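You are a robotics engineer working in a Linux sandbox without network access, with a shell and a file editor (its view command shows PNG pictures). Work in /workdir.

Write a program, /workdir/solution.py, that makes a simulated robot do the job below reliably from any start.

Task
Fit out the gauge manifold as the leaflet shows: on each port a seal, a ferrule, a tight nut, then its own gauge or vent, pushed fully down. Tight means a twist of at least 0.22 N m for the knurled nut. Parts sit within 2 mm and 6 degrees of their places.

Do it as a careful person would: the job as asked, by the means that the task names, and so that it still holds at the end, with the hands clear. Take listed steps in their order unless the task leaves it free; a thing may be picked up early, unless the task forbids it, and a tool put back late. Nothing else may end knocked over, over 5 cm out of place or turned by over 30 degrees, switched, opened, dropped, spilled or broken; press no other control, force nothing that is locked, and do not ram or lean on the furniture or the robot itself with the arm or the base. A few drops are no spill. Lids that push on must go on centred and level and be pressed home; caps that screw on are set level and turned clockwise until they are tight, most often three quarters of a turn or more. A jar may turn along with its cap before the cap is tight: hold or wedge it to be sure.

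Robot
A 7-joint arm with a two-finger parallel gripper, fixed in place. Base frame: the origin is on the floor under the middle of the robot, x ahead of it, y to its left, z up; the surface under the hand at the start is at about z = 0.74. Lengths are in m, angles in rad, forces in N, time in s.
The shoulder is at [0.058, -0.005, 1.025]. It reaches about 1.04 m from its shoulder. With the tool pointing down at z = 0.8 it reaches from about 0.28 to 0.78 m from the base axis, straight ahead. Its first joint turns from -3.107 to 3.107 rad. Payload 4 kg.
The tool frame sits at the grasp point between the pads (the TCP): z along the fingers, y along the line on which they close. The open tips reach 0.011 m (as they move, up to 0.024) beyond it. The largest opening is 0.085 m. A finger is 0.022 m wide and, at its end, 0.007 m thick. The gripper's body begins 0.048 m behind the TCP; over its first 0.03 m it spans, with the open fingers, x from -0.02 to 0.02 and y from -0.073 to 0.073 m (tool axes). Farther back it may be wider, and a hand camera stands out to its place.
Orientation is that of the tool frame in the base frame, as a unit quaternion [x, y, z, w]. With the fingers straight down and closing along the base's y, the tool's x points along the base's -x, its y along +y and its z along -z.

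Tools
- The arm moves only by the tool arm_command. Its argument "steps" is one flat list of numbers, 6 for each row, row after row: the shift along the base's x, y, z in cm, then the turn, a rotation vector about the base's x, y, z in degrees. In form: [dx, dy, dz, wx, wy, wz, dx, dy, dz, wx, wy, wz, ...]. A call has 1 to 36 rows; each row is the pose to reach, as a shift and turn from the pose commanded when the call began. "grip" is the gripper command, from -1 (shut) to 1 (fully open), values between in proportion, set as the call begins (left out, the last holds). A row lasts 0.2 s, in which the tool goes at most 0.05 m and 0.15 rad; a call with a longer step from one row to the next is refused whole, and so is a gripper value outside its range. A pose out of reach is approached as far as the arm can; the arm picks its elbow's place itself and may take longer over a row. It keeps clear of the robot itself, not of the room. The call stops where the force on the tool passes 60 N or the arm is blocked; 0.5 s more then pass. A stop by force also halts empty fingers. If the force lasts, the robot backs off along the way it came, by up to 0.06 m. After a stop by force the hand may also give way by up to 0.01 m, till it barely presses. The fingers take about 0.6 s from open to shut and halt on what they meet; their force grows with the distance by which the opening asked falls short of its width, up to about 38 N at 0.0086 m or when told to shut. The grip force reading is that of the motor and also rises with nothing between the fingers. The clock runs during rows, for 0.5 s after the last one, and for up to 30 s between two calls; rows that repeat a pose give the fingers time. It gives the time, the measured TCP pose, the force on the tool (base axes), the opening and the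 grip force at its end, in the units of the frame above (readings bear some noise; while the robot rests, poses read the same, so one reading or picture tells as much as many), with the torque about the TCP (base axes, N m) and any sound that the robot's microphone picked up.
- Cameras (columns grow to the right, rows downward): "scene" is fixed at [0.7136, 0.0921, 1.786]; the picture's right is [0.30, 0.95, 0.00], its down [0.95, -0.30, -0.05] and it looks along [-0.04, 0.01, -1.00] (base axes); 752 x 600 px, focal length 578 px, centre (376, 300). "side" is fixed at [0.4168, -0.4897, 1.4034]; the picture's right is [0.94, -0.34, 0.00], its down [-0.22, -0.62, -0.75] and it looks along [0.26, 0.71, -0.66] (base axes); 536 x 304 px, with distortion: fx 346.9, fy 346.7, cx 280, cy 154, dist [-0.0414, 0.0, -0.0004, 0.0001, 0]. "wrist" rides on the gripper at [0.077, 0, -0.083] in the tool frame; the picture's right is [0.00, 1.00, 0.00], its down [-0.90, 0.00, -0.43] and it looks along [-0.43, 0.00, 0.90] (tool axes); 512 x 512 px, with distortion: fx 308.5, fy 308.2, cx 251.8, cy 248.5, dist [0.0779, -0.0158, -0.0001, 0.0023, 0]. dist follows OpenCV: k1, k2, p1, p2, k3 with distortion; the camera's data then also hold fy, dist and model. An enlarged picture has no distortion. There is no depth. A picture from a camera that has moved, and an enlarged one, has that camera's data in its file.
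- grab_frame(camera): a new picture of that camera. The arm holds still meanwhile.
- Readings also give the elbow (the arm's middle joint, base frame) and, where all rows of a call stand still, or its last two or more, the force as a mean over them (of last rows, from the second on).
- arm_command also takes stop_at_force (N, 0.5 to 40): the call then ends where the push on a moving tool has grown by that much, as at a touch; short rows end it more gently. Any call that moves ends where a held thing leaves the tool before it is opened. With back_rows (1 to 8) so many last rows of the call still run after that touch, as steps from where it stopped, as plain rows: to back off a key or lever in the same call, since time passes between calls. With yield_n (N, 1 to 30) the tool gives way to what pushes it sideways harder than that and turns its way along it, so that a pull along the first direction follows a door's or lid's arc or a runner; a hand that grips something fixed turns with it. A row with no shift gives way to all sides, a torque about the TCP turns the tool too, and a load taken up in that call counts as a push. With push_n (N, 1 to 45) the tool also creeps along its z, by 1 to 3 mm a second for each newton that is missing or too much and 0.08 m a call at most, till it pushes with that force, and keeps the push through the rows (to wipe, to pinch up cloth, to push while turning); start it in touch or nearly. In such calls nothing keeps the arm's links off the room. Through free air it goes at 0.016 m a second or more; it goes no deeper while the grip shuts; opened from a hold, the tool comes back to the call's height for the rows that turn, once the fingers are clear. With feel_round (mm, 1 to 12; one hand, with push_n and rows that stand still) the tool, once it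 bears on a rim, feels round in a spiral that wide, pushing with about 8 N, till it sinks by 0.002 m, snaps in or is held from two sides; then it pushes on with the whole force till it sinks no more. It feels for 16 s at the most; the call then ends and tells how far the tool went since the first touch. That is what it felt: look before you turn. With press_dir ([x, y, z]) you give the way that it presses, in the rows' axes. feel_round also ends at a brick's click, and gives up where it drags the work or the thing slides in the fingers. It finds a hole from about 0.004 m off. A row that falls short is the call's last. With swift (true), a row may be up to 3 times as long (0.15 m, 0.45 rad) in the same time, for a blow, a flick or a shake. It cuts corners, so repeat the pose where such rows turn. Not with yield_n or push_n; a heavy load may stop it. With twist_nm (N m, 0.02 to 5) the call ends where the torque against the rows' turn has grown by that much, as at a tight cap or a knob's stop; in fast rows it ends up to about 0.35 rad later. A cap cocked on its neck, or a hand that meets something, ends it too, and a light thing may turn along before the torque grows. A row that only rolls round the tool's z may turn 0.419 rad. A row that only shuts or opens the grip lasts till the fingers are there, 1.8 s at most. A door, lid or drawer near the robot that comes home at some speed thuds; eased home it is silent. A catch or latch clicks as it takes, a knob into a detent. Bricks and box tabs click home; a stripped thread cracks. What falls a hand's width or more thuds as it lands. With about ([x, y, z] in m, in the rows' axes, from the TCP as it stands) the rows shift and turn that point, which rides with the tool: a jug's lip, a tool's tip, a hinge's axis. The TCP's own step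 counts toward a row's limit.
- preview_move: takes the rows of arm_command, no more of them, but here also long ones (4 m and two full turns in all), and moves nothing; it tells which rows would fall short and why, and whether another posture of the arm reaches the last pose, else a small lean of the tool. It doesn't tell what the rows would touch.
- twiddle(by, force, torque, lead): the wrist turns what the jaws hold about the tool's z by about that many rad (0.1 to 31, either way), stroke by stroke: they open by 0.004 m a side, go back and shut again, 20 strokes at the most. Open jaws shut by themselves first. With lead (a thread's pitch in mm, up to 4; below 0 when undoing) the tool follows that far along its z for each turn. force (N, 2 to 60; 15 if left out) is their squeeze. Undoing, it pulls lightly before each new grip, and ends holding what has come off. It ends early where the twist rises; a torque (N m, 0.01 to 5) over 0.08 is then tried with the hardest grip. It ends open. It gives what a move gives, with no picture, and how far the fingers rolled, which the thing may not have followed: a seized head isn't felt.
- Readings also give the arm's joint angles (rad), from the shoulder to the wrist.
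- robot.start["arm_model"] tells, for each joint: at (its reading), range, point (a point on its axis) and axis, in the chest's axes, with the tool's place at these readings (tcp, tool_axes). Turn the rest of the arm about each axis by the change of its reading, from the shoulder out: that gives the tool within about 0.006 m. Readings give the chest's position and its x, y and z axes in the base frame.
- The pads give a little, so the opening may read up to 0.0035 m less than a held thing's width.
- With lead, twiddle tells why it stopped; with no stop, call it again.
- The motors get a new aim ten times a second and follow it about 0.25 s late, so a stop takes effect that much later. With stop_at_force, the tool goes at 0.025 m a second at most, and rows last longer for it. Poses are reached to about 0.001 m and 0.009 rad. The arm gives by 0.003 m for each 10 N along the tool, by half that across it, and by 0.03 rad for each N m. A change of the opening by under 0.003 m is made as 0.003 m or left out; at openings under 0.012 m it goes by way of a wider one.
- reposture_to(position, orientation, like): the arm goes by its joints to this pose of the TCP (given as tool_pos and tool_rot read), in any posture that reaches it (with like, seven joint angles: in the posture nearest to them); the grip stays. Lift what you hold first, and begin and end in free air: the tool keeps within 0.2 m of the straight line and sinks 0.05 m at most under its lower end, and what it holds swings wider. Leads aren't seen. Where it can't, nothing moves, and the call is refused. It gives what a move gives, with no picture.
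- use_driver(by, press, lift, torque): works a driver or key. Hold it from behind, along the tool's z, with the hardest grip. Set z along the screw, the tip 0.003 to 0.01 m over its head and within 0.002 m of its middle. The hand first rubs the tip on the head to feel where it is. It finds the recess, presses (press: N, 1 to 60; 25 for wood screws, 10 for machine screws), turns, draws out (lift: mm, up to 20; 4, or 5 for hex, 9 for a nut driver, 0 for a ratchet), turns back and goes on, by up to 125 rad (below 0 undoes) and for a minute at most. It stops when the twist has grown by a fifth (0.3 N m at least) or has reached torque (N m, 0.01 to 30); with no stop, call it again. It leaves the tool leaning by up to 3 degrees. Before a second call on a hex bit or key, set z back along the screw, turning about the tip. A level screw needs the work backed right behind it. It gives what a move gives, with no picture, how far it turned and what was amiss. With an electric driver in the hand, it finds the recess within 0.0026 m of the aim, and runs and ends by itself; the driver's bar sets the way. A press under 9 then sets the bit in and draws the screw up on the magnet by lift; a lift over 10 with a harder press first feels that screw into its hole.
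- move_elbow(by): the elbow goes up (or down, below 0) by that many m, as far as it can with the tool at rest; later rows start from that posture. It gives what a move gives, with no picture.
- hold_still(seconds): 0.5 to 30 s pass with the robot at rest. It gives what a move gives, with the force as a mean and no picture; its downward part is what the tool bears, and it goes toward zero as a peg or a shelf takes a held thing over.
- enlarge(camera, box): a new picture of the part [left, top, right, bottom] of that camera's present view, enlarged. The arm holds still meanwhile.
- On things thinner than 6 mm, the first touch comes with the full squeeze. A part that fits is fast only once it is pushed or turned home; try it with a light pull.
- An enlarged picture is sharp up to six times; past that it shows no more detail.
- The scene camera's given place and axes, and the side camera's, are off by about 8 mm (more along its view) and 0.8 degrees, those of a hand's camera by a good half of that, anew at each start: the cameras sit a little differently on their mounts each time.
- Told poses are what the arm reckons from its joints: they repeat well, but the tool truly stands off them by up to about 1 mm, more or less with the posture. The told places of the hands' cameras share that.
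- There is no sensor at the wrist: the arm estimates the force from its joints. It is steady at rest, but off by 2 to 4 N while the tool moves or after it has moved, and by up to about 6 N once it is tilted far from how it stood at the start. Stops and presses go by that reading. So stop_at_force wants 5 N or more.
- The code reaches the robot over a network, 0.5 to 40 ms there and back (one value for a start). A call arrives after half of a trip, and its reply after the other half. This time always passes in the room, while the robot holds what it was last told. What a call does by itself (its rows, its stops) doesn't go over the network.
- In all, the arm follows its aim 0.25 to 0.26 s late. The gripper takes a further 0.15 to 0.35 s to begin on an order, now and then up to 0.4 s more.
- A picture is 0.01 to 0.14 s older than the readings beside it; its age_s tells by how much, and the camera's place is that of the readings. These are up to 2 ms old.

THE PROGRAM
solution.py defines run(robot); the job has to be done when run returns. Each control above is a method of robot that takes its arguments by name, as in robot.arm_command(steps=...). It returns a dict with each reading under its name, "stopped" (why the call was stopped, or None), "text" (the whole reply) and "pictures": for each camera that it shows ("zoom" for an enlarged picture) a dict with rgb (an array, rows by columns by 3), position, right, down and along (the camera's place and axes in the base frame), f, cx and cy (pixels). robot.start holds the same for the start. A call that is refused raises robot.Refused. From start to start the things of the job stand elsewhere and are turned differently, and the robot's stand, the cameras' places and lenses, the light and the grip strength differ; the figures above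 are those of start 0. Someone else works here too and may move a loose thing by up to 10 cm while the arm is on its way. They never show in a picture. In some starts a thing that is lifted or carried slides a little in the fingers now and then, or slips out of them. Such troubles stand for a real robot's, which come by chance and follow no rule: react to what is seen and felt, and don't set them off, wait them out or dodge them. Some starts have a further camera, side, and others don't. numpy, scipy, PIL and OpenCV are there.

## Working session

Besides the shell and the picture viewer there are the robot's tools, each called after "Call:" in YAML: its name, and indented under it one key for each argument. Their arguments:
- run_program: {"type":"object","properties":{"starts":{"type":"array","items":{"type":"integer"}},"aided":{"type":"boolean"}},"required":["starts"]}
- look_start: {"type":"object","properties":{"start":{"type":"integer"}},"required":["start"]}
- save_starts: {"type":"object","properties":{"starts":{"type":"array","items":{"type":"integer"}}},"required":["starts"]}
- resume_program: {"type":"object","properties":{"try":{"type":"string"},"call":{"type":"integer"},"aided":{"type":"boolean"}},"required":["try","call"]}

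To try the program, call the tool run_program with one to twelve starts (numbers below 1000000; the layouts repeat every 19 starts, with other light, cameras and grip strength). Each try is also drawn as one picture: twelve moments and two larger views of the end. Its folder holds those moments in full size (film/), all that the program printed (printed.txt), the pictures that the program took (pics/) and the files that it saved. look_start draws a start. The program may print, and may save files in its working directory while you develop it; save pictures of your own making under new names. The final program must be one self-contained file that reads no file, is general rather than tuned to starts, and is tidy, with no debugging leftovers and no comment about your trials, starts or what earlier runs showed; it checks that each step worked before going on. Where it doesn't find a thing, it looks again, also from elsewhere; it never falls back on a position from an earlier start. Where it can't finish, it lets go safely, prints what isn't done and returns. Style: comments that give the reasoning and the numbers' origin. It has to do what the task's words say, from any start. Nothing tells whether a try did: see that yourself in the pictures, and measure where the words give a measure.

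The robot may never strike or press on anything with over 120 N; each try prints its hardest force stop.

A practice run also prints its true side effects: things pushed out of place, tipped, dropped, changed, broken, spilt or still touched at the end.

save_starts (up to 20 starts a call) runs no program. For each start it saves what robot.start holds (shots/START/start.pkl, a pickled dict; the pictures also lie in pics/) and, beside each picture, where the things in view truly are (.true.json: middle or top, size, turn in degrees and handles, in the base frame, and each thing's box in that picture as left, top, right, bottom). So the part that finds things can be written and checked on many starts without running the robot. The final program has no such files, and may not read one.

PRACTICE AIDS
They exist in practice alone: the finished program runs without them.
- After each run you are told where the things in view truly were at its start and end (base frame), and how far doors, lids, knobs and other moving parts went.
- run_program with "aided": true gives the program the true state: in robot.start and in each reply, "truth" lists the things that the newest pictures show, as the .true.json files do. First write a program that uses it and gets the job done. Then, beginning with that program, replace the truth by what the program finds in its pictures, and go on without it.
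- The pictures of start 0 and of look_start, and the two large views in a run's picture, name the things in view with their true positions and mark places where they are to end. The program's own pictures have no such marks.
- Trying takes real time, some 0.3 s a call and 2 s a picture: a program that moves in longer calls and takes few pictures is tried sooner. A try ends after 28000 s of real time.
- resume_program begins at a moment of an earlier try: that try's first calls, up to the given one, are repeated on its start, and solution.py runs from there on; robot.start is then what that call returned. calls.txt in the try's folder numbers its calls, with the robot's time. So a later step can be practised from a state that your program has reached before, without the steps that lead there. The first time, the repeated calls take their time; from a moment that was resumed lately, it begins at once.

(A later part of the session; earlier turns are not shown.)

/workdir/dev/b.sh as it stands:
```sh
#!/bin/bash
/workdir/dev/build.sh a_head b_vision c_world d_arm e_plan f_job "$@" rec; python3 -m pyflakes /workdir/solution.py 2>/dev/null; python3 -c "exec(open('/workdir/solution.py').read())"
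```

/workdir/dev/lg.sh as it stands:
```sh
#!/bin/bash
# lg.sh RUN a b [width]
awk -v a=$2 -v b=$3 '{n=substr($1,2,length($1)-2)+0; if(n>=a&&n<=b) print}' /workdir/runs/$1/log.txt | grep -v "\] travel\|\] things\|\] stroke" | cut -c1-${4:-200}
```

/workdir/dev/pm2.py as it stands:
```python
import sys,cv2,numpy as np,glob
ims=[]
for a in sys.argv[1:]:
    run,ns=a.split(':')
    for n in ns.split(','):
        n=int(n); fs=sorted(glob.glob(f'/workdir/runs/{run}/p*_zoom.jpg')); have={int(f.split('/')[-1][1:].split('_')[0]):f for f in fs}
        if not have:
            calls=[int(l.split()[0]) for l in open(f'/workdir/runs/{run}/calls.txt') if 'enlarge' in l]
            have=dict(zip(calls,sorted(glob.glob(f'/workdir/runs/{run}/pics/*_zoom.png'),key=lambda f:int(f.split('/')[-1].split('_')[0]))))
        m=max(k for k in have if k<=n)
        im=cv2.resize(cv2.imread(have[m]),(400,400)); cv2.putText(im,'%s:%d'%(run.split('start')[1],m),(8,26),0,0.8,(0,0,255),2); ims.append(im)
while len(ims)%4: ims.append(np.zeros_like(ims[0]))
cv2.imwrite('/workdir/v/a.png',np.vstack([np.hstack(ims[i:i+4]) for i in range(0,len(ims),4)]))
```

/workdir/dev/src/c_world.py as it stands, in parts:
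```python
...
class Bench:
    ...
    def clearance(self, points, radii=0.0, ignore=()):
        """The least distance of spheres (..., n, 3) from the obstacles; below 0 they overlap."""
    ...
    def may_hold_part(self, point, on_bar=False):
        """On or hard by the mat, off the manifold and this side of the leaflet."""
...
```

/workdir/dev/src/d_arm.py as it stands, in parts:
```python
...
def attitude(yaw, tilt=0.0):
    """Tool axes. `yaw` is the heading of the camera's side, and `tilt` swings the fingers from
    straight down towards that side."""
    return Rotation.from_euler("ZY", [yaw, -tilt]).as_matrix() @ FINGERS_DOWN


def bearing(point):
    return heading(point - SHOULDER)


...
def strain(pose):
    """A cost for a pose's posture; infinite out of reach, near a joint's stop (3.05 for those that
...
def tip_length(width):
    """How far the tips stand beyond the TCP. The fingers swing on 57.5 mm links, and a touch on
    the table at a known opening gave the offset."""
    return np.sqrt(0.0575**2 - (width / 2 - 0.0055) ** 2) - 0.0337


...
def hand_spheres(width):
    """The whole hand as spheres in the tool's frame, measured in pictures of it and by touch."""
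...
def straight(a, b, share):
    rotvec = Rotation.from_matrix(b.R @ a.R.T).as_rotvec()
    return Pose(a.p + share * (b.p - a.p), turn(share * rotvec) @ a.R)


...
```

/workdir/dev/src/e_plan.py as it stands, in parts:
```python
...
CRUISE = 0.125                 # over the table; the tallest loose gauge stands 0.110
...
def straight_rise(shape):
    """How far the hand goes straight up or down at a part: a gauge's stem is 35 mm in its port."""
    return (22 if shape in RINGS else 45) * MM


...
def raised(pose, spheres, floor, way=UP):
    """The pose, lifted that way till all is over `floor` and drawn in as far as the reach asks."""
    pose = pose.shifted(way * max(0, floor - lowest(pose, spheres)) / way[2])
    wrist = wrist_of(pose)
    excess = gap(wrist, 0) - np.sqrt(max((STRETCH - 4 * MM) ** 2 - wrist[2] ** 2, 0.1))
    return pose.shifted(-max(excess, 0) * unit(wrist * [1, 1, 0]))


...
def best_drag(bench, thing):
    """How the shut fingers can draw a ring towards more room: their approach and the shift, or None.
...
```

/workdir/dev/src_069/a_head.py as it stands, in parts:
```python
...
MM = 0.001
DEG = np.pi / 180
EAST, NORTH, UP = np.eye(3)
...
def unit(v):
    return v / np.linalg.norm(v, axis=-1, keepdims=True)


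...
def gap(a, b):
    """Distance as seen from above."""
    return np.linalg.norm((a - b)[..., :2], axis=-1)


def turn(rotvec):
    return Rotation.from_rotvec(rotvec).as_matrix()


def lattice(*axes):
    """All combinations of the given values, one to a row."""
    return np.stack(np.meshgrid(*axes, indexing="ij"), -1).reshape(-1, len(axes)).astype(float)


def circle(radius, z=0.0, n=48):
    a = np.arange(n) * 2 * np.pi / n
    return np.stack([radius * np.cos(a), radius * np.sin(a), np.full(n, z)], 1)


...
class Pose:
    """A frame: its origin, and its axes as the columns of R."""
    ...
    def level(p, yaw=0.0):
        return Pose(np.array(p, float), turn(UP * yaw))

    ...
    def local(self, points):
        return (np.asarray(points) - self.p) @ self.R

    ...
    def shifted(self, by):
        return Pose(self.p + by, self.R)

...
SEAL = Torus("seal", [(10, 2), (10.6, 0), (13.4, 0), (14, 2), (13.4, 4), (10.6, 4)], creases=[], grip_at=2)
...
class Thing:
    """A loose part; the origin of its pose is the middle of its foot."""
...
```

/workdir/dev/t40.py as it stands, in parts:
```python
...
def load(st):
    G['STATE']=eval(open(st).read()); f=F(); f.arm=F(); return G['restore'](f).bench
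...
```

```bash
cd /workdir && cat dev/src/d_arm.py; grep -n "def find_on_port" -A32 dev/src/b_vision.py
```

```text
# --------------------------------------------------------------------------------------- arm

# From the arm's model: the shoulder on the first joint's axis, the two links, and the hand.
SHOULDER = np.array([0.06, 0.0, 1.025])
UPPER_ARM, FOREARM, HAND = 0.421, 0.314, 0.31
STRETCH = 0.722                # shoulder to wrist; 0.735 would be a straight elbow
FULL_OPENING = 0.085
CAMERA = np.array([0.077, 0.0, -0.083])
CAMERA_AXIS = np.array([-0.43, 0.0, 0.903])
FINGERS_DOWN = np.diag([1.0, -1.0, -1.0])


def attitude(yaw, tilt=0.0):
    """Tool axes. `yaw` is the heading of the camera's side, and `tilt` swings the fingers from
    straight down towards that side."""
    return Rotation.from_euler("ZY", [yaw, -tilt]).as_matrix() @ FINGERS_DOWN


def bearing(point):
    return heading(point - SHOULDER)


def wrist_of(pose):
    """The middle of the wrist, from the shoulder."""
    return pose.p - HAND * pose.axis - SHOULDER


def posture(pose):
    """Joint angles with the elbow straight over the line from shoulder to wrist. Rows never flip
    the wrist, so it is always taken as bent the same way."""
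    wrist = wrist_of(pose)
    length = np.clip(np.linalg.norm(wrist), 0.2, STRETCH)
    lift = (np.arctan2(gap(wrist, 0), wrist[2])
            - np.arccos((UPPER_ARM**2 + length**2 - FOREARM**2) / (2 * UPPER_ARM * length)))
    bend = np.arccos((length**2 - UPPER_ARM**2 - FOREARM**2) / (2 * UPPER_ARM * FOREARM))
    M = Rotation.from_euler("ZY", [heading(wrist), lift + bend]).as_matrix().T @ pose.R
    pitch = np.arccos(np.clip(M[2, 2], -1, 1))
    return np.array([heading(wrist), lift, 0, bend, -heading(M[:, 2]), pitch, heading(M[2])])


def strain(pose):
    """A cost for a pose's posture; infinite out of reach, near a joint's stop (3.05 for those that
    roll, 2.04 for the wrist's bend) or near a straight wrist, where the elbow swings about."""
    wrist = wrist_of(pose)
    if not 0.29 < np.linalg.norm(wrist) <= STRETCH or gap(wrist, 0) < 0.2:
        return np.inf
    roll, bend, spin = np.abs(posture(pose)[4:])
    if roll > 2.3 or spin > 2.6 or not 0.3 < bend < 1.9:
        return np.inf
    return 0.04 * roll**2 + 0.07 * spin**2 + 3 * max(0, 0.6 - bend)


def tip_length(width):
    """How far the tips stand beyond the TCP. The fingers swing on 57.5 mm links, and a touch on
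    the table at a known opening gave the offset."""
    return np.sqrt(0.0575**2 - (width / 2 - 0.0055) ** 2) - 0.0337


def finger_points(width, side):
    """A finger's pad and its joints in the tool's frame, as two convex bodies."""
    y, tip = width / 2 / MM, tip_length(width) / MM
    across = np.linspace(-11, 11, 5)
    pad = np.vstack([lattice(across, [y, y + 7], [tip]), lattice(across, [y + 13], tip - np.arange(6, 37, 6)),
                     lattice([-11, 11], [y], tip - np.arange(6, 37, 6))])
    joints = np.vstack([lattice([-14, 0, 14], [y + out], [tip - back])
                        for out, back in ((2, 38), (12, 37), (22, 38), (32, 47), (32, 58), (2, 58))])
    return pad * [1, side, 1] * MM, joints * [1, side, 1] * MM


def link_points(side):
    """The links that carry a finger."""
    return np.vstack([lattice([-20, 20], [side * y], [-z]) for y, z in
                      ((7, 48), (21, 48), (35, 44), (50, 48), (62, 54), (72, 62))]) * MM


def hand_bodies(width):
    """What the hand camera sees of the hand, as convex bodies in the tool's frame."""
    bodies = [lattice([-24, 24], [-50, 50], [-58, -70]) * MM]
    for side in (-1, 1):
        pad, joints = finger_points(width, side)
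        bodies += [pad, np.vstack([joints, link_points(side)[4:]])]
    return bodies


def hand_spheres(width):
    """The whole hand as spheres in the tool's frame, measured in pictures of it and by touch."""
    points = np.vstack([*finger_points(width, 1), *finger_points(width, -1), link_points(1), link_points(-1),
                        lattice([-56, -42], [-17, 0, 17], [-83, -110]) * MM])   # a housing opposite the camera
    bulk = np.array([(0, 0, -z, 39) for z in range(112, 290, 25)]          # body and wrist
                    + [(0, 0, -310, 56), (0, -52, -82, 22), (0, 52, -82, 22)]
                    + [(80, 0, -100, 25), (50, 0, -115, 17), (52, -24, -152, 31), (52, 24, -152, 31)]) * MM  # cameras
    return np.vstack([points, bulk[:, :3]]), np.append(np.zeros(len(points)), bulk[:, 3])


def between(a, b, share):
    """A pose on the way from a to b. The wrist swings round the shoulder, which keeps it within
    reach, and its joints turn evenly, which keeps them off their stops."""
    ends = [np.array([gap(wrist_of(pose), 0), pose.p[2], *posture(pose)]) for pose in (a, b)]
    out, z, swing_angle, lift, _, bend, roll, pitch, spin = (1 - share) * ends[0] + share * ends[1]
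    R = (Rotation.from_euler("ZY", [swing_angle, lift + bend])
         * Rotation.from_euler("ZYZ", [-roll, pitch, np.pi - spin])).as_matrix()
    p = SHOULDER + out * np.array([np.cos(swing_angle), np.sin(swing_angle), 0]) + HAND * R[:, 2]
    return Pose(np.array([p[0], p[1], z]), R)


def straight(a, b, share):
    rotvec = Rotation.from_matrix(b.R @ a.R.T).as_rotvec()
    return Pose(a.p + share * (b.p - a.p), turn(share * rotvec) @ a.R)


def rows_between(a, b, way, step=0.04):
    """Poses from a to b, at most `step` and 0.125 rad apart, with a gentle start and end."""
    shares = np.linspace(0, 1, 25)
    poses = [way(a, b, share) for share in shares]
    rows = np.cumsum([0] + [max(np.linalg.norm(q.p - p.p) / step, 1e-6,
                                Rotation.from_matrix(q.R @ p.R.T).magnitude() / 0.125)
                            for p, q in zip(poses, poses[1:])])
    count = int(np.ceil(rows[-1]))
    paces = np.ones(count) if count < 2 else np.array([0.4, *np.ones(count - 1), 0.6 if count > 2 else 0.7])
    return [way(a, b, share) for share in np.interp(np.cumsum(paces) / paces.sum() * rows[-1], rows, shares)]


class Arm:
    """The robot's calls in terms of poses; keeps the latest readings and the camera's correction."""

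    def __init__(self, robot):
        self.robot = robot
        self.mount = np.zeros(6)
        self.gain = None
        self.note(robot.start)

    def note(self, reply, aim=None, pressing=False):
        """Rows count from the commanded pose. The measured one trails it by up to 1.5 mm for a while,
        and by more in a push; so the aim is kept, and only eased towards the reading, lest an offset persist."""
        self.reply = reply #DEV
        self.pose = Pose(np.array(reply["tool_pos"]), Rotation.from_quat(reply["tool_rot"]).as_matrix())
        self.width, self.time = reply["width"], reply["time_s"]
        self.joints = np.array(reply["joint angles"])
        kept = aim and not reply["stopped"] and np.linalg.norm(aim.p - self.pose.p) < (10 if pressing else 2.5) * MM
        self.aim = straight(aim, self.pose, 0.2) if kept else self.pose
        return reply["stopped"]

    def steps(self, poses):
        return [float(x) for pose in poses for x in
                (*(pose.p - self.aim.p) * 100,
                 *Rotation.from_matrix(pose.R @ self.aim.R.T).as_rotvec(degrees=True))]

    def follow(self, poses, **options):
        """Runs through the poses and rests at the last; gives the reason if it was stopped."""
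        poses = poses + poses[-1:]
        for first in range(0, len(poses), 36):
            rows = poses[first:first + 36]
            reply = self.robot.arm_command(steps=self.steps(rows), **options)
            stopped = self.note(reply, rows[-1], pressing="stop_at_force" in options)
            log('off', (self.pose.p - rows[-1].p) * 1000) if 2.5 * MM < np.linalg.norm(rows[-1].p - self.pose.p) and 'stop_at_force' not in options else 0 #DEV
            if stopped or np.linalg.norm(rows[-1].p - self.pose.p) > 15 * MM:
                log('STOP', (self.pose.p - rows[-1].p) * 1000, len(rows), self.joints.round(2), posture(self.pose).round(2), self.reply['ft_force'], (stopped or self.reply['text'])[:70]) if 'stop_at_force' not in options else 0 #DEV
                return stopped or "the arm fell short"

    def feel_round(self, reach, force):
        """Feels in a spiral for the hole under the held part, and pushes it in."""
        self.note(self.robot.arm_command(steps=[0] * 12, feel_round=reach / MM, push_n=force, press_dir=[0, 0, -1]))

    def move(self, goal, step=0.04, **options):
        return self.follow(rows_between(self.pose, goal, straight, step), **options)

    @staticmethod
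    def grip_value(width):
        return float(np.clip(2 * width / FULL_OPENING - 1, -1, 1))

    def grip(self, width):
        """Drives the fingers to this opening; gives the opening that they reach."""
        self.note(self.robot.arm_command(steps=[0] * 6, grip=self.grip_value(width)), self.aim, pressing=True)
        return self.width

    def reposture(self, pose):
        self.note(self.robot.reposture_to(position=pose.p.tolist(), like=posture(pose).tolist(),
                                          orientation=Rotation.from_matrix(pose.R).as_quat().tolist()))

    def picture(self, u, v, size):
        """The square of the hand camera's view that reaches `size` pixels each way from (u, v)."""
        left, top = int(u - size), int(v - size)
        reply = self.robot.enlarge(camera="wrist", box=[left, top, left + int(2 * size), top + int(2 * size)])
        view = View(reply["pictures"]["zoom"], self.mount, self.gain if size < 256 else None)
        self.gain = view.gain
        for body in hand_bodies(self.width + 2 * MM):
            view.cover(self.pose(body))
        return view

    def look(self, at=None, half=None):
        """The whole view, or the square of that half-width about a point."""
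        if at is None:
            return self.picture(256, 256, 256)
        seen = self.pose.local(at) - CAMERA
        depth = max(seen @ CAMERA_AXIS, 0.03)
        size = np.clip(308.5 * half / depth, 43, 255)   # sharp up to six times
        u, v = 308.5 * np.array([seen[1], seen @ np.cross(CAMERA_AXIS, NORTH)]) / depth + (252, 248)
        return self.picture(*np.clip([u, v], size, 512 - size), size)

    def tiles(self):
        """The view ahead of the hand in enlargements, which overlap by more than a ring's width."""
        return [self.picture(u, v, 100) for u, v in lattice([100, 256, 412], [100, 256])]


def camera_pose(target, distance, yaw, tilt):
    """The tool's pose that has `target` in the middle of the hand camera's picture."""
    R = attitude(yaw, tilt)
    return Pose(target - R @ (CAMERA + distance * CAMERA_AXIS), R)

382:def find_on_port(view, shape, home):
383-    """The pose of such a part on the port, at or near `home`, or None. The rims of a port pass for
384-    a part's edges, so its colour has to show first; a nut is known by hiding the brass."""
385-    if shape in GAUGES:   # one that has caught on the seal stands 14 mm high
386-        pose, score = fit_gauge(view, shape, home.shifted(UP * 7 * MM), 2 * MM, 3)
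387-        log('colour', score) #DEV
388-        return fit_shape(view, shape, pose, sideways(0.8 * MM, 4) + [slide(UP, 2 * MM, 4)])[0] if score > 0.5 else None
389-    if shape is NUT:
390-        pose, score = fit_shape(view, shape, home, sideways(0.6 * MM, 14))
391-        brass = view.share(YELLOW, pose(circle(12.5 * MM, NUT.height))).mean()
392-        return pose if score > CLEAR and brass < 0.2 else None
393-    if shape is SEAL:   # black against the steel rim: all round the ledge and not in the bore, if it lies flat
394-        green, middle = view.even[..., 1], home(UP * SEAL.grip_at)
395-        rim = np.median(view.sample(green, middle + circle(15.6 * MM, 5 * MM)))
396-        ledge, bore = (view.sample(green, middle + circle(r * MM)) < 0.45 * rim for r in (12, 7.5))
397-        log('seal', ledge.mean(), bore.mean()) #DEV
398-        if ledge.mean() > 0.95 and bore.mean() < 0.05:
399-            return home
400-        return home.shifted(UP * 6 * MM) if ledge.mean() + bore.mean() > 0.1 else None
401-    rings = find_rings(view, shape, home.p[2], home.p, 0.016, 0.6)
402-    return fit_shape(view, shape, Pose.level(rings[0][1]), sideways(0.4 * MM, 4))[0] if rings else None
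```

```bash
cd /workdir && python3 dev/pm2.py 077_start212:187,188,195,196; ls runs/077_start212/*.txt | head -30; grep -n "leaflet\|cal " runs/077_start212/log.txt | head; dev/lg.sh 077_start212 196 300 200 | grep -v righting | head -40; cat dev/t40.py; cat dev/r.sh
```

```text
runs/077_start212/calls.txt
runs/077_start212/log.txt
runs/077_start212/printed.txt
runs/077_start212/state_0035.txt
runs/077_start212/state_0052.txt
runs/077_start212/state_0069.txt
runs/077_start212/state_0086.txt
runs/077_start212/state_0250.txt
runs/077_start212/state_0271.txt
runs/077_start212/state_0287.txt
runs/077_start212/state_0304.txt
runs/077_start212/state_0321.txt
runs/077_start212/state_0352.txt
runs/077_start212/state_0369.txt
10:[24] cal [   2.71   -3.56    8.79   -9.81    2.04    8.05  526.58 -371.36  740.36  785.08] miss [ 0.1  0.  -0.1  0.   0.   0.1  0.1  0.1 -0.1 -0.1 -0.1 -0.   0.1 -0.1  0.1 -0.1 -0.1  0.  -0.  -0.1  0.  -0.  -0.   0. ]
16:[31] leaflet 0.8346 [ 0.6121 -0.5147  0.7404] -140.5
[196] strays seal [(array([ 0.6005, -0.3555,  0.7404]), 146, np.False_)]
[199] descend [-0.4318  0.3367  5.2429] [-0.7 -0.1 -0.7] stopped in row 14: the force on the tool changed by as much as was asked; the commanded pose now lies on the row's line, as far along as the to
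[200] pinch FAILED 0
[201] pinch 0.036 0 [ 0.6 -0.7 -0.6]
[204] strays seal [(array([ 0.6007, -0.3554,  0.7404]), -124, np.False_)]
[207] descend [-0.2631 -0.3915  5.1429] [ 0.7 -0.3  0.3] stopped in row 14: the force on the tool changed by as much as was asked; the commanded pose now lies on the row's line, as far along as the to
[208] pinch FAILED 0
[209] pinch 0.036 0.8 [0.8 1.4 1. ]
[212] strays seal [(array([ 0.6005, -0.3555,  0.7404]), 146, np.False_)]
[215] descend [-0.0433  0.1027  5.1429] [ 1.3 -0.1  0.3] stopped in row 15: the force on the tool changed by as much as was asked; the commanded pose now lies on the row's line, as far along as the to
[216] pinch FAILED 0
[217] pinch 0.036 0.1 [ 0.6 -1.   0.1]
[220] strays seal [(array([ 0.6007, -0.3555,  0.7404]), -124, np.False_)]
[223] descend [ 0.2352 -0.1228  5.0429] [ 1.   1.3 -0.1] stopped in row 15: the force on the tool changed by as much as was asked; the commanded pose now lies on the row's line, as far along as the to
[224] pinch FAILED 0
[225] pinch 0.036 0.1 [ 0.4  0.6 -0.2]
[228] strays seal [(array([ 0.6004, -0.3553,  0.7404]), 146, np.False_)]
[231] descend [0.0996 0.1943 5.1429] [-0.3  0.4 -0.2] stopped in row 14: the force on the tool changed by as much as was asked; the commanded pose now lies on the row's line, as far along as the tool 
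[232] pinch FAILED 0
[233] pinch 0.036 0.1 [ 0.5 -0.6 -0.1]
[236] strays seal [(array([ 0.6005, -0.3554,  0.7404]), 146, np.False_)]
[239] descend [-0.6768 -0.1718  5.1429] [0.5 0.  1. ] stopped in row 15: the force on the tool changed by as much as was asked; the commanded pose now lies on the row's line, as far along as the tool 
[240] pinch FAILED 0
[241] pinch 0.036 0 [ 0.9  0.3 -0.4]
[244] strays seal [(array([ 0.6005, -0.3556,  0.7404]), 146, np.False_)]
[247] descend [0.0081 0.0988 5.1429] [ 0.6 -0.3  0.4] stopped in row 15: the force on the tool changed by as much as was asked; the commanded pose now lies on the row's line, as far along as the tool 
[248] pinch FAILED 0
[249] pinch 0.036 0.2 [ 0.6 -0.6  0.5]
[250] ===== ferrule 0
[252] strays seal [(array([ 0.6006, -0.3554,  0.7404]), 146, np.False_)]
[252] TROUBLE the fallen seal can't be got at
[254] plan ferrule [ 0.502  -0.1704  0.7454] tilt 0 higher 0 room 20.69 23.58 cost 0.0721
[256] plan ferrule [ 0.5036 -0.1705  0.7454] tilt 0 higher 0 room 18.95 23.58 cost 0.01048
[258] measure ferrule [ 0.5032 -0.1698  0.7404] [-0.375   0.6719  0.    ] 2.803 
[259] descend [ 0.3871 -0.2887 -0.6324] [ 0.  -1.2  0. ] 
[260] grip 0.0276 37.4 [ 0.  -1.3  0.1]
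[263] hold ferrule w 0.0276 [-0.36  0.07  0.19] 2.502 | [-0.67  0.09  0.47] pitch 0.3906 2.517 tilt 0 TRUE [-0.5  0.2 -0.1] tilt 1
[264] port 0 port [0.4125 0.025  0.    ] 3.657
[266] descend [ 0.1937 -0.3687  2.8882] [-0.5  0.7  5.3] 
[266] short -0.1118
import sys,time; import numpy as np
np.set_printoptions(precision=4,suppress=True,linewidth=200)
G={}; exec(open('/workdir/solution.py').read(),G); globals().update(G)
G['log']=lambda *a:None
class F: pass
def load(st):
    G['STATE']=eval(open(st).read()); f=F(); f.arm=F(); return G['restore'](f).bench
if __name__=='__main__':
  for st,shape,p in (('068_start192/state_0114',SEAL,[0.6756,0.0776]),('068_start197/state_0473',FERRULE,[0.784,0.2302]),('068_start194/state_1232',NUT,[0.745,-0.034])):
    b=load('runs/'+st+'.txt'); b.things=[t for t in b.things if gap(t.middle,np.array(p+[0]))>0.02]
    t=Thing(shape,Pose.level(p+[b.table]),askew=True); t0=time.time(); r=best_drag(b,t)
    print(st,r and (r[0].cost,r[0].room,r[1]),time.time()-t0)
#!/bin/bash
# r.sh statefile [extra sources]
st=$1; shift; /workdir/dev/b.sh "$@"; echo "STATE = $(cat $st)" >> /workdir/solution.py
```

View /workdir/v/a.png

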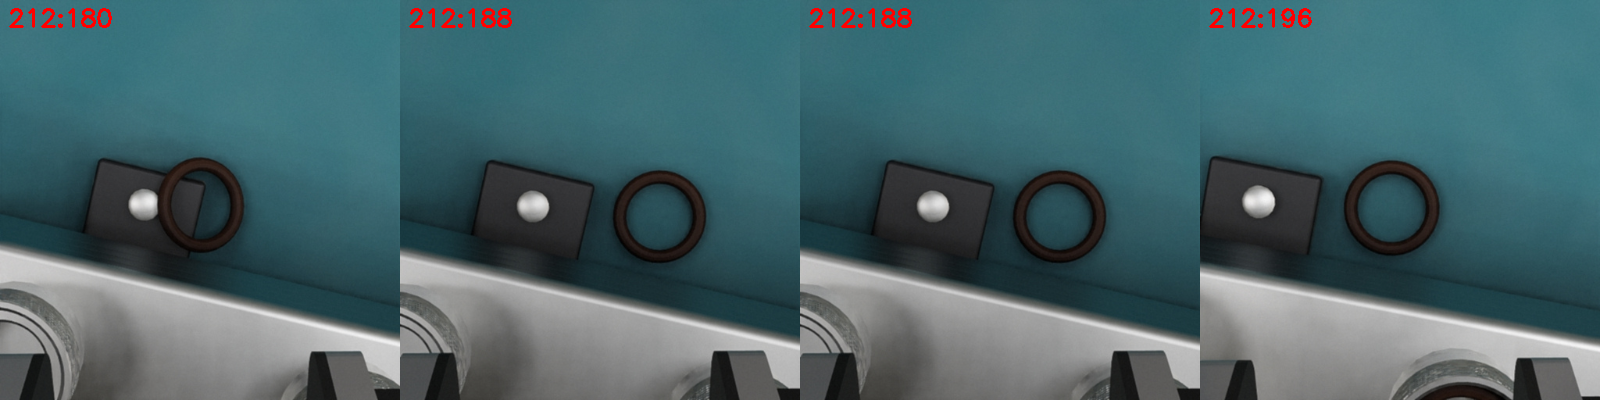

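```bash
cd /workdir && cat > dev/t43.py <<'E'
import sys; sys.path.insert(0,'dev')
from t40 import *
b=load('runs/077_start212/state_0250.txt'); p=[0.6006,-0.3554]
print([(t.shape.name,t.middle) for t in b.things])
b.things=[t for t in b.things if gap(t.middle,np.array(p+[0]))>0.02]
t=Thing(SEAL,Pose.level(p+[b.table]),askew=True)
print('local',b.manifold.local(t.pose.p), 'leaflet',b.leaflet.local(t.pose.p), b.leaflet.p, b.manifold.yaw/DEG, bearing(t.pose.p)/DEG)
t0=time.time(); r=best_drag(b,t); print(r and (r[0].cost,r[0].room,r[1]),time.time()-t0)
foot=t.pose.p
shifts, shares = np.vstack([circle(0.025, n=12), circle(0.04, n=12)]), np.linspace(0, 1, 5)[:, None]
rooms = b.clearance((foot + UP * MM + shifts[:, None] * shares)[..., None, :], SEAL.radius, [t])
for s,r in zip(shifts,rooms): print(s,r*1000,b.may_hold_part(foot+2*s,on_bar=True))
E
python3 dev/t43.py
```

```text
[('thermal gauge', array([ 0.8429, -0.1004,  0.7944])), ('thermocouple gauge', array([ 0.5071, -0.2568,  0.7929])), ('ferrule', array([ 0.6624, -0.2602,  0.7454])), ('cold cathode gauge', array([ 0.6136, -0.1183,  0.7954])), ('ferrule', array([0.6768, 0.0137, 0.7454])), ('nut', array([ 0.402 , -0.2529,  0.7494])), ('nut', array([ 0.472 , -0.3204,  0.7494])), ('ferrule', array([ 0.502 , -0.1704,  0.7454])), ('vent fitting', array([ 0.2149, -0.4844,  0.7864])), ('nut', array([ 0.3442, -0.3702,  0.7494])), ('nut', array([ 0.258 , -0.3989,  0.7494])), ('ferrule', array([ 0.4402, -0.596 ,  0.7454])), ('seal', array([ 0.6005, -0.3556,  0.7424]))]
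local [ 0.0636 -0.041   0.    ] leaflet [-0.0924 -0.1303  0.    ] [ 0.6121 -0.5147  0.7404] 44.98154557981996 -33.32162679616501
None 1.0871949195861816
[0.025 0.    0.   ] [  4.5291   0.9384  -3.4824  -7.9032 -12.3241] True
[0.0217 0.0125 0.    ] [  4.5291  -0.6782  -6.7158 -12.7534 -18.7909] True
[0.0125 0.0217 0.    ] [  4.5291  -0.6772  -6.7138 -12.7502 -18.7868] True
[0.    0.025 0.   ] [  4.5291   0.1083  -4.3126  -8.7334 -13.1543] True
[-0.0125  0.0217  0.    ] [  4.5291  -1.5085  -7.546  -13.5836 -19.6211] True
[-0.0217  0.0125  0.    ] [  4.5291  -1.5074  -7.5439 -13.5804 -19.6169] True
[-0.025  0.     0.   ] [  4.5291   0.1111  -4.3069  -8.7249 -13.1429] True
[-0.0217 -0.0125  0.    ] [ 4.5291  2.9135  1.2977 -0.3179 -1.9336] True
[-0.0125 -0.0217  0.    ] [ 4.5291  6.1487  7.7682  9.3878 11.0074] True
[-0.    -0.025  0.   ] [ 4.5291  8.9499 13.3708 17.7916 22.2125] True
[ 0.0125 -0.0217  0.    ] [ 4.5291  6.975   8.5906 10.2063 11.8489] True
[ 0.0217 -0.0125  0.    ] [ 4.5291  3.7397  2.1201  0.5006 -1.0654] True
[0.04 0.   0.  ] [  4.5291  -1.7141  -8.7874 -15.7645  -8.6957] True
[0.0346 0.02   0.    ] [  4.5291  -4.3008 -13.9609 -19.     -19.    ] True
[0.02   0.0346 0.    ] [  4.5291  -4.2991 -13.9576 -19.     -19.    ] True
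[0.   0.04 0.  ] [  4.5291  -2.5442  -9.6176 -16.6909 -23.7643] True
[-0.02    0.0346  0.    ] [  4.5291  -5.131  -14.7911 -24.4512 -34.1112] True
[-0.0346  0.02    0.    ] [  4.5291  -5.1293 -14.7877 -24.4462 -34.1046] True
[-0.04  0.    0.  ] [  4.5291  -2.5397  -9.6085 -16.6773 -23.7461] True
[-0.0346 -0.02    0.    ] [ 4.5291  1.944  -0.6411 -3.2261 -5.8112] True
[-0.02   -0.0346  0.    ] [ 4.5291  7.1204  9.7117 12.303  14.8943] True
[-0.   -0.04  0.  ] [ 4.5291 11.6024 18.6758 25.7491 32.8225] True
[ 0.02   -0.0346  0.    ] [ 4.5291  7.9444 10.5295 13.7725 19.5798] True
[ 0.0346 -0.02    0.    ] [ 4.5291  2.768   0.1767 -0.9511  4.0615] True
```

```bash
cd /workdir && cat > dev/t44.py <<'E'
import sys; sys.path.insert(0,'dev')
from t40 import *
b=load('runs/077_start212/state_0250.txt'); p=[0.6006,-0.3554]
b.things=[t for t in b.things if gap(t.middle,np.array(p+[0]))>0.02]
thing=Thing(SEAL,Pose.level(p+[b.table]),askew=True); bench=b
spheres, shape, foot = hand_spheres(0), thing.shape, thing.pose.p
shifts, shares = np.vstack([circle(0.025, n=12), circle(0.04, n=12)]), np.linspace(0, 1, 5)[:, None]
rooms = bench.clearance((foot + UP * MM + shifts[:, None] * shares)[..., None, :], shape.radius, [thing])
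ways = [(shift, min(room[-1], 0.03)) for shift, room in zip(shifts, rooms) if room.min() > min(0, room[0]) - MM]
out=[]
for yaw, tilt, roll in lattice(np.arange(0, 360, 15), [22, -22, 45, -45], [0, 20,-20,40, -40]) * DEG:
    R = attitude(yaw, tilt) @ turn(EAST * roll)
    lean = -unit(R[:, 2] * [1, 1, 0])
    corner = np.append(-np.sign(R[2, :2].round(3)) * [11 * MM, 7 * MM], tip_length(0))
    goal = Pose(foot + UP * max(0, shape.height - 5 * MM) + lean * 2 * MM - R @ corner, R)
    above = goal.shifted(UP * straight_rise(shape))
    hover = raised(above, spheres, bench.table + CRUISE, unit(UP - goal.axis))
    for shift, free in ways:
        path = [pose.shifted(by) for pose in (goal, above) for by in (0 * shift, shift / 2, shift)]
        if unit(shift) @ lean <=0: continue
        cost = max(strain(pose) for pose in path+[hover])
        path += [raised(path[-1], spheres, bench.table + height) for height in (0.05, 0.08, 0.11)]
        points = np.array([pose(spheres[0]) for pose in [*path, straight(above, hover, 0.5), hover]])
        r1=bench.clearance(points, spheres[1], [thing, bench.leaflet]).min(); r2=bench.clearance(points, spheres[1], [thing]).min() + 8 * MM
        out.append((min(r1,r2)*1000,r1*1000,r2*1000,cost,yaw/DEG,tilt/DEG,roll/DEG,*shift[:2]*1000, unit(shift)@lean))
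out=np.array(out); np.set_printoptions(precision=1)
print(out[np.argsort(-out[:,0])][:12]); o=out[np.isfinite(out[:,3])]; print(o[np.argsort(-o[:,0])][:12])
E
python3 dev/t44.py
```

```text
[[  3.8   3.8   7.4   inf   0.   22.   40.   34.6 -20.    0.1]
 [  3.8   3.8  11.8   inf   0.   22.   40.   12.5 -21.7   0.6]
 [  3.8   3.8  11.8   inf   0.   22.   40.   -0.  -25.    0.9]
 [  3.8   3.8   5.5   inf   0.   22.   40.   20.  -34.6   0.6]
 [  2.8   2.8  10.8   inf   0.   22.   40.  -20.  -34.6   1. ]
 [  2.5   2.5  10.5   inf   0.   22.   40.  -12.5 -21.7   1. ]
 [  2.2   2.2  10.2   inf   0.   22.   40.   -0.  -40.    0.9]
 [  1.7   1.7   9.7   inf 180.   45.    0.   20.  -34.6   0.5]
 [  1.7   1.7   9.7   inf 180.   45.    0.   12.5 -21.7   0.5]
 [  1.1   1.1   9.1   inf 150.   45.   20.   -0.  -25.    0. ]
 [  1.1   1.1   5.1   inf 150.   45.   20.   20.  -34.6   0.5]
 [  1.1   1.1   9.1   inf 150.   45.   20.   12.5 -21.7   0.5]]
[[ -0.7  -0.7   7.3   0.2  30.   22.   20.  -12.5 -21.7   1. ]
 [ -0.7  -0.7   7.3   0.2 210.  -22.  -20.  -12.5 -21.7   1. ]
 [ -1.2  -1.2   6.8   0.  300.  -22.   20.  -12.5 -21.7   1. ]
 [ -3.7  -3.7   4.3   0.1 345.   22.   40.   12.5 -21.7   0.4]
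 [ -3.7  -3.7   4.3   0.1 345.   22.   40.   20.  -34.6   0.4]
 [ -3.7  -3.7   4.3   0.1 345.   22.   40.  -20.  -34.6   1. ]
 [ -3.7  -3.7   4.3   0.1 345.   22.   40.   -0.  -25.    0.8]
 [ -3.7  -3.7   4.3   0.1 345.   22.   40.   -0.  -40.    0.8]
 [ -4.3  -4.3   3.7   0.1 255.  -22.    0.  -20.  -34.6   1. ]
 [ -4.3  -4.3   3.7   0.1 255.  -22.    0.   12.5 -21.7   0.7]
 [ -4.3  -4.3   3.7   0.3  75.   22.    0.   -0.  -25.    1. ]
 [ -4.3  -4.3   3.7   0.3  75.   22.    0.  -12.5 -21.7   1. ]]
```

```bash
cd /workdir && grep -n "no room" runs/077_start209/log.txt | head -5; grep -E "hold |TROUBLE|=====" runs/077_start209/log.txt | awk -F'[][]' '$2>400' | cut -c1-170 | sed -n 1,50p; tail -5 runs/077_start209/printed.txt | cut -c1-300
```

```text
[401] hold nut w 0.0403 [0.44 0.69 5.16] 2.866 | [1.32 0.65 4.49] pitch -0.8594 2.899 tilt 0.1327 TRUE [ -0.6   0.2 -13.7] tilt 2
[403] hold nut w 0.0403 [-0.04  0.83  0.05] 2.349 | [ 0.35  0.81 -0.21] pitch -0.4687 2.369 tilt 0.1327 TRUE [ -1.1  -0.5 -19. ] tilt 2
[407] TROUBLE the nut does not go in
[410] hold nut w 0.0403 [-0.32  0.56  1.86] 2.541 | [0.34 0.54 1.37] pitch -0.625 2.562 tilt -0.4712 TRUE [ 0.  -0.4  1.3] tilt 1
[414] TROUBLE the nut does not go in
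[417] hold nut w 0.0403 [ 0.84  0.58 -0.23] 3.032 | [ 1.5   0.59 -0.66] pitch -0.7812 3.064 tilt -0.006877 TRUE [-0.  -0.3 -1. ] tilt 1
[421] TROUBLE the nut does not go in
[424] hold nut w 0.0403 [-0.46  0.4   0.08] 3.204 | [ 0.05  0.42 -0.27] pitch -0.5469 3.22 tilt 0.159 TRUE [ -0.    0.1 -21.2] tilt 1
[428] TROUBLE the nut does not go in
[431] hold nut w 0.0403 [ 0.34  0.42 -0.46] 3.197 | [ 1.28  0.43 -1.06] pitch -1.172 3.278 tilt 0.1039 TRUE [ -0.1  -0.1 -19.1] tilt 1
[435] TROUBLE the nut does not go in
[438] hold nut w 0.0403 [-0.47  0.63  0.33] 2.807 | [ 0.87  0.64 -0.58] pitch -1.484 2.929 tilt 0.2547 TRUE [ -0.2  -0.7 -18.8] tilt 0
[442] TROUBLE the nut does not go in
[443] ===== nut 1
[445] hold nut w 0.0403 [ 0.74  0.61 -0.41] 2.661 | [ 1.18  0.58 -0.71] pitch -0.4687 2.674 tilt -0.02977 TRUE [ -0.3  -0.1 -18.3] tilt 1
[449] TROUBLE the nut does not go in
[452] hold nut w 0.0403 [-0.72  0.89  0.52] 2.635 | [ 0.41  0.86 -0.27] pitch -1.25 2.699 tilt 0 TRUE [ -0.9  -0.5 -18.9] tilt 0
[456] TROUBLE the nut does not go in
[459] hold nut w 0.0403 [ 0.11  0.72 -0.06] 2.64 | [ 0.55  0.7  -0.37] pitch -0.4687 2.655 tilt 0.1403 TRUE [ -0.7   0.3 -18.1] tilt 1
[463] TROUBLE the nut does not go in
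[466] hold nut w 0.0403 [-0.13  0.64  1.43] 2.637 | [0.81 0.63 0.79] pitch -1.016 2.697 tilt -0.02947 TRUE [  0.2  -0.4 -17.9] tilt 1
[470] TROUBLE the nut does not go in
[473] hold nut w 0.0403 [ 0.25  0.42 -0.02] 2.666 | [ 0.98  0.38 -0.55] pitch -0.7813 2.711 tilt 0.2213 TRUE [ -0.5  -0.5 -18.9] tilt 1
[477] TROUBLE the nut does not go in
[480] hold nut w 0.0403 [-0.31  0.53 -0.22] 2.697 | [ 0.39  0.49 -0.7 ] pitch -0.7813 2.743 tilt -0.1702 TRUE [ -1.4  -0.4 -19.2] tilt 1
[484] TROUBLE the nut does not go in
[487] hold nut w 0.0403 [-0.23  0.2   0.73] 2.666 | [0.84 0.18 0.  ] pitch -1.172 2.726 tilt 0.1699 TRUE [ -0.9  -0.  -18. ] tilt 1
[491] TROUBLE the nut does not go in
[494] hold nut w 0.0403 [0.1  0.39 0.54] 2.689 | [0.56 0.39 0.24] pitch -0.5469 2.711 tilt 0.1403 TRUE [ -0.1  -0.3 -17.6] tilt 0
[498] TROUBLE the nut does not go in
[501] hold nut w 0.0403 [-0.41  0.78  0.39] 2.662 | [ 0.46  0.74 -0.21] pitch -0.8594 2.721 tilt -0.02977 TRUE [  0.2  -0.4 -18.8] tilt 1
[505] TROUBLE the nut does not go in
[508] hold nut w 0.0403 [ 0.4   0.5  -0.04] 2.575 | [ 1.08  0.49 -0.52] pitch -0.7031 2.607 tilt 0.02967 TRUE [  0.2  -0.  -18.8] tilt 1
[512] TROUBLE the nut does not go in
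[515] hold nut w 0.0403 [0.   0.81 1.06] 2.703 | [0.89 0.79 0.47] pitch -0.9375 2.761 tilt 0.08084 TRUE [ -1.1   0.1 -18.3] tilt 0
[519] TROUBLE the nut does not go in
[522] hold nut w 0.0403 [-0.71  0.66 -0.18] 2.637 | [-0.71  0.66 -0.18] pitch 8.639e-17 2.637 tilt -0.2213 TRUE [ -2.1  -0.5 -19.2] tilt 3
[526] TROUBLE the nut does not go in
[527] ===== nut 2
[529] hold nut w 0.0403 [-0.66  0.73  0.76] 2.65 | [-0.13  0.75  0.41] pitch -0.625 2.679 tilt 0.2806 TRUE [ -0.8  -0.5 -17.3] tilt 0
[533] TROUBLE the nut does not go in
[536] hold nut w 0.04 [ 1.02  0.37 -1.98] 2.801 | [ 0.82  0.37 -1.85] pitch 0.2344 2.806 tilt -0.3104 TRUE [ 0.6 -0.8 -2.1] tilt 0
[540] TROUBLE the nut does not go in
[543] hold nut w 0.04 [-0.12  0.81 -0.39] 2.893 | [-0.43  0.8  -0.17] pitch 0.3125 2.899 tilt 0.08115 TRUE [-1.1 -0.2  0.1] tilt 0
[547] TROUBLE the nut does not go in
[550] hold nut w 0.04 [0.17 0.74 0.17] 2.84 | [0.07 0.74 0.26] pitch 0.07813 2.84 tilt 0.02977 TRUE [-0.6 -0.6  0.2] tilt 0
[554] TROUBLE the nut does not go in
[557] hold nut w 0.04 [-0.39  0.69  0.14] 2.768 | [-0.6   0.71  0.33] pitch 0.1563 2.766 tilt 0.251 TRUE [-1.  -0.5  0.1] tilt 1
[561] TROUBLE the nut does not go in
[564] hold nut w 0.04 [ 0.16  0.82 -0.37] 2.791 | [ 0.03  0.83 -0.28] pitch 0.1562 2.792 tilt 0.2213 TRUE [-0.4 -0.5 -0. ] tilt 1
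Not done on port 1 from the end cap: nut, tightening, vent fitting
Not done on port 2 from the end cap: nut, tightening, cold cathode gauge
Not done on port 3 from the end cap: nut, tightening, thermocouple gauge
Not done on port 4 from the end cap: nut, tightening, thermal gauge
calls 863 wall 2717
```

```bash
cd /workdir && dev/lg.sh 077_start209 398 412 170; dev/lg.sh 077_start209 443 457 170; dev/lg.sh 077_start209 527 548 170; grep -n "def true_hold" -A12 dev/src/rec.py; python3 dev/pm2.py 077_start209:401,410,445,446,452,529,536,543
```

```text
[398] feel [ 0.024  -0.4752 12.6496] stopped in row 2: it sank and bears again, or is held from two sides; the commanded pose is now the measured one
[398] TROUBLE the nut does not go in
[401] hold nut w 0.0403 [0.44 0.69 5.16] 2.866 | [1.32 0.65 4.49] pitch -0.8594 2.899 tilt 0.1327 TRUE [ -0.6   0.2 -13.7] tilt 2
[403] hold nut w 0.0403 [-0.04  0.83  0.05] 2.349 | [ 0.35  0.81 -0.21] pitch -0.4687 2.369 tilt 0.1327 TRUE [ -1.1  -0.5 -19. ] tilt 2
[404] port 0 port [-0.0875 -0.325   0.    ] 3.919
[406] descend [ 0.0248  0.0578 22.1574] [0.7 0.7 0.3] stopped in row 4: the force on the tool changed by as much as was asked; the commanded pose now lies on the row's li
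[406] short 19.16
[407] feel [ 1.7248  0.5578 16.1574] None
[407] TROUBLE the nut does not go in
[408] off [-1.9336  4.473  -6.0937]
[410] hold nut w 0.0403 [-0.32  0.56  1.86] 2.541 | [0.34 0.54 1.37] pitch -0.625 2.562 tilt -0.4712 TRUE [ 0.  -0.4  1.3] tilt 1
[411] port 0 port [1.9625 0.75   0.    ] 0.5379
[412] off [ 0.5243 -0.0729  2.7129]
[443] ===== nut 1
[445] hold nut w 0.0403 [ 0.74  0.61 -0.41] 2.661 | [ 1.18  0.58 -0.71] pitch -0.4687 2.674 tilt -0.02977 TRUE [ -0.3  -0.1 -18.3] tilt 1
[446] port 1 port [-0.0375  0.1625  0.    ] 4.304
[448] descend [-0.3443 -0.4079 21.4232] [-0.7  1.1  0. ] stopped in row 4: the force on the tool changed by as much as was asked; the commanded pose now lies on the row's
[448] short 18.42
[449] feel [-1.0443 -0.8079 17.5232] stopped in row 2: it sank and bears again, or is held from two sides; the commanded pose is now the measured one
[449] TROUBLE the nut does not go in
[452] hold nut w 0.0403 [-0.72  0.89  0.52] 2.635 | [ 0.41  0.86 -0.27] pitch -1.25 2.699 tilt 0 TRUE [ -0.9  -0.5 -18.9] tilt 0
[453] port 1 port [ 0.025  -0.1375  0.    ] 4.177
[455] descend [ 0.354  -0.0894 21.4449] [ 0.6  0.4 -1.8] stopped in row 5: the force on the tool changed by as much as was asked; the commanded pose now lies on the row's
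[455] short 18.44
[456] feel [-0.246  -0.1894 17.8449] stopped in row 2: it sank and bears again, or is held from two sides; the commanded pose is now the measured one
[456] TROUBLE the nut does not go in
[527] ===== nut 2
[529] hold nut w 0.0403 [-0.66  0.73  0.76] 2.65 | [-0.13  0.75  0.41] pitch -0.625 2.679 tilt 0.2806 TRUE [ -0.8  -0.5 -17.3] tilt 0
[530] port 2 port [ 0.15  -0.075  0.   ] 4.447
[532] descend [ 0.433   0.1788 21.2285] [-0.1  0.8  0.2] stopped in row 3: the force on the tool changed by as much as was asked; the commanded pose now lies on the row's
[532] short 18.23
[533] feel [ 0.233   0.3788 17.2285] None
[533] TROUBLE the nut does not go in
[534] off [-2.2235 -3.7961 -5.8937]
[536] hold nut w 0.04 [ 1.02  0.37 -1.98] 2.801 | [ 0.82  0.37 -1.85] pitch 0.2344 2.806 tilt -0.3104 TRUE [ 0.6 -0.8 -2.1] tilt 0
[537] port 2 port [1.775  0.7625 0.    ] 0.5809
[538] off [-0.086   0.2055  4.7487]
[539] descend [-0.186   0.4055 26.6487] [1.1 0.1 2. ] stopped in row 2: the force on the tool changed by as much as was asked; the commanded pose now lies on the row's li
[539] short 23.65
[540] feel [ 0.114   0.5055 22.9487] stopped in row 2: it sank and bears again, or is held from two sides; the commanded pose is now the measured one
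[540] TROUBLE the nut does not go in
[543] hold nut w 0.04 [-0.12  0.81 -0.39] 2.893 | [-0.43  0.8  -0.17] pitch 0.3125 2.899 tilt 0.08115 TRUE [-1.1 -0.2  0.1] tilt 0
[544] port 2 port [2.025 0.225 0.   ] 0.6129
[546] descend [ 0.7428  0.3853 25.9601] [0.7 2.  0.5] stopped in row 3: the force on the tool changed by as much as was asked; the commanded pose now lies on the row's li
[546] short 22.96
[547] feel [ 0.2428 -0.1147 22.6601] stopped in row 2: it sank and bears again, or is held from two sides; the commanded pose is now the measured one
[547] TROUBLE the nut does not go in
43:def true_hold(shape, part):
44-    m = part(UP * shape.height / 2)
45-    T = [t for t in REC.last.get('truth') or [] if shape.name in t['name'] and np.linalg.norm(np.array(t['centre']) - m) < 0.03]
46-    return T and 'TRUE %s tilt %s' % (((part.local(T[0]['centre']) - UP * shape.height / 2) * 1000).round(1), T[0]['tilt'])
47-def dbg(view, shape, pose, stretch=1.0, nominal=None):
48-    with open('fits.pkl', 'ab') as f: _pk.dump((REC.n, shape.name, _pl(pose), _pl(nominal), _pl(view.camera), cv2.imencode('.png', view.unseen)[1], view.gain), f)
49-    im = view.rgb[:, :, ::-1].copy(); im[view.unseen > 0] //= 2
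50-    for u in view.pixels(pose(shape.edges(pose.local(view.camera.p) / stretch)[0] * stretch)): cv2.circle(im, (int(round(u[0])), int(round(u[1]))), 1, (0, 0, 255), -1)
51-    cv2.putText(im, str(REC.n), (5, 30), 0, 1, (255, 255, 255), 2)
52-    cv2.imwrite('d%04d.jpg' % REC.n, im)
53-def _pl(p): return None if p is None else (p.p.tolist(), p.R.tolist())
54-def checkpoint(f):
55-    b = f.bench
```

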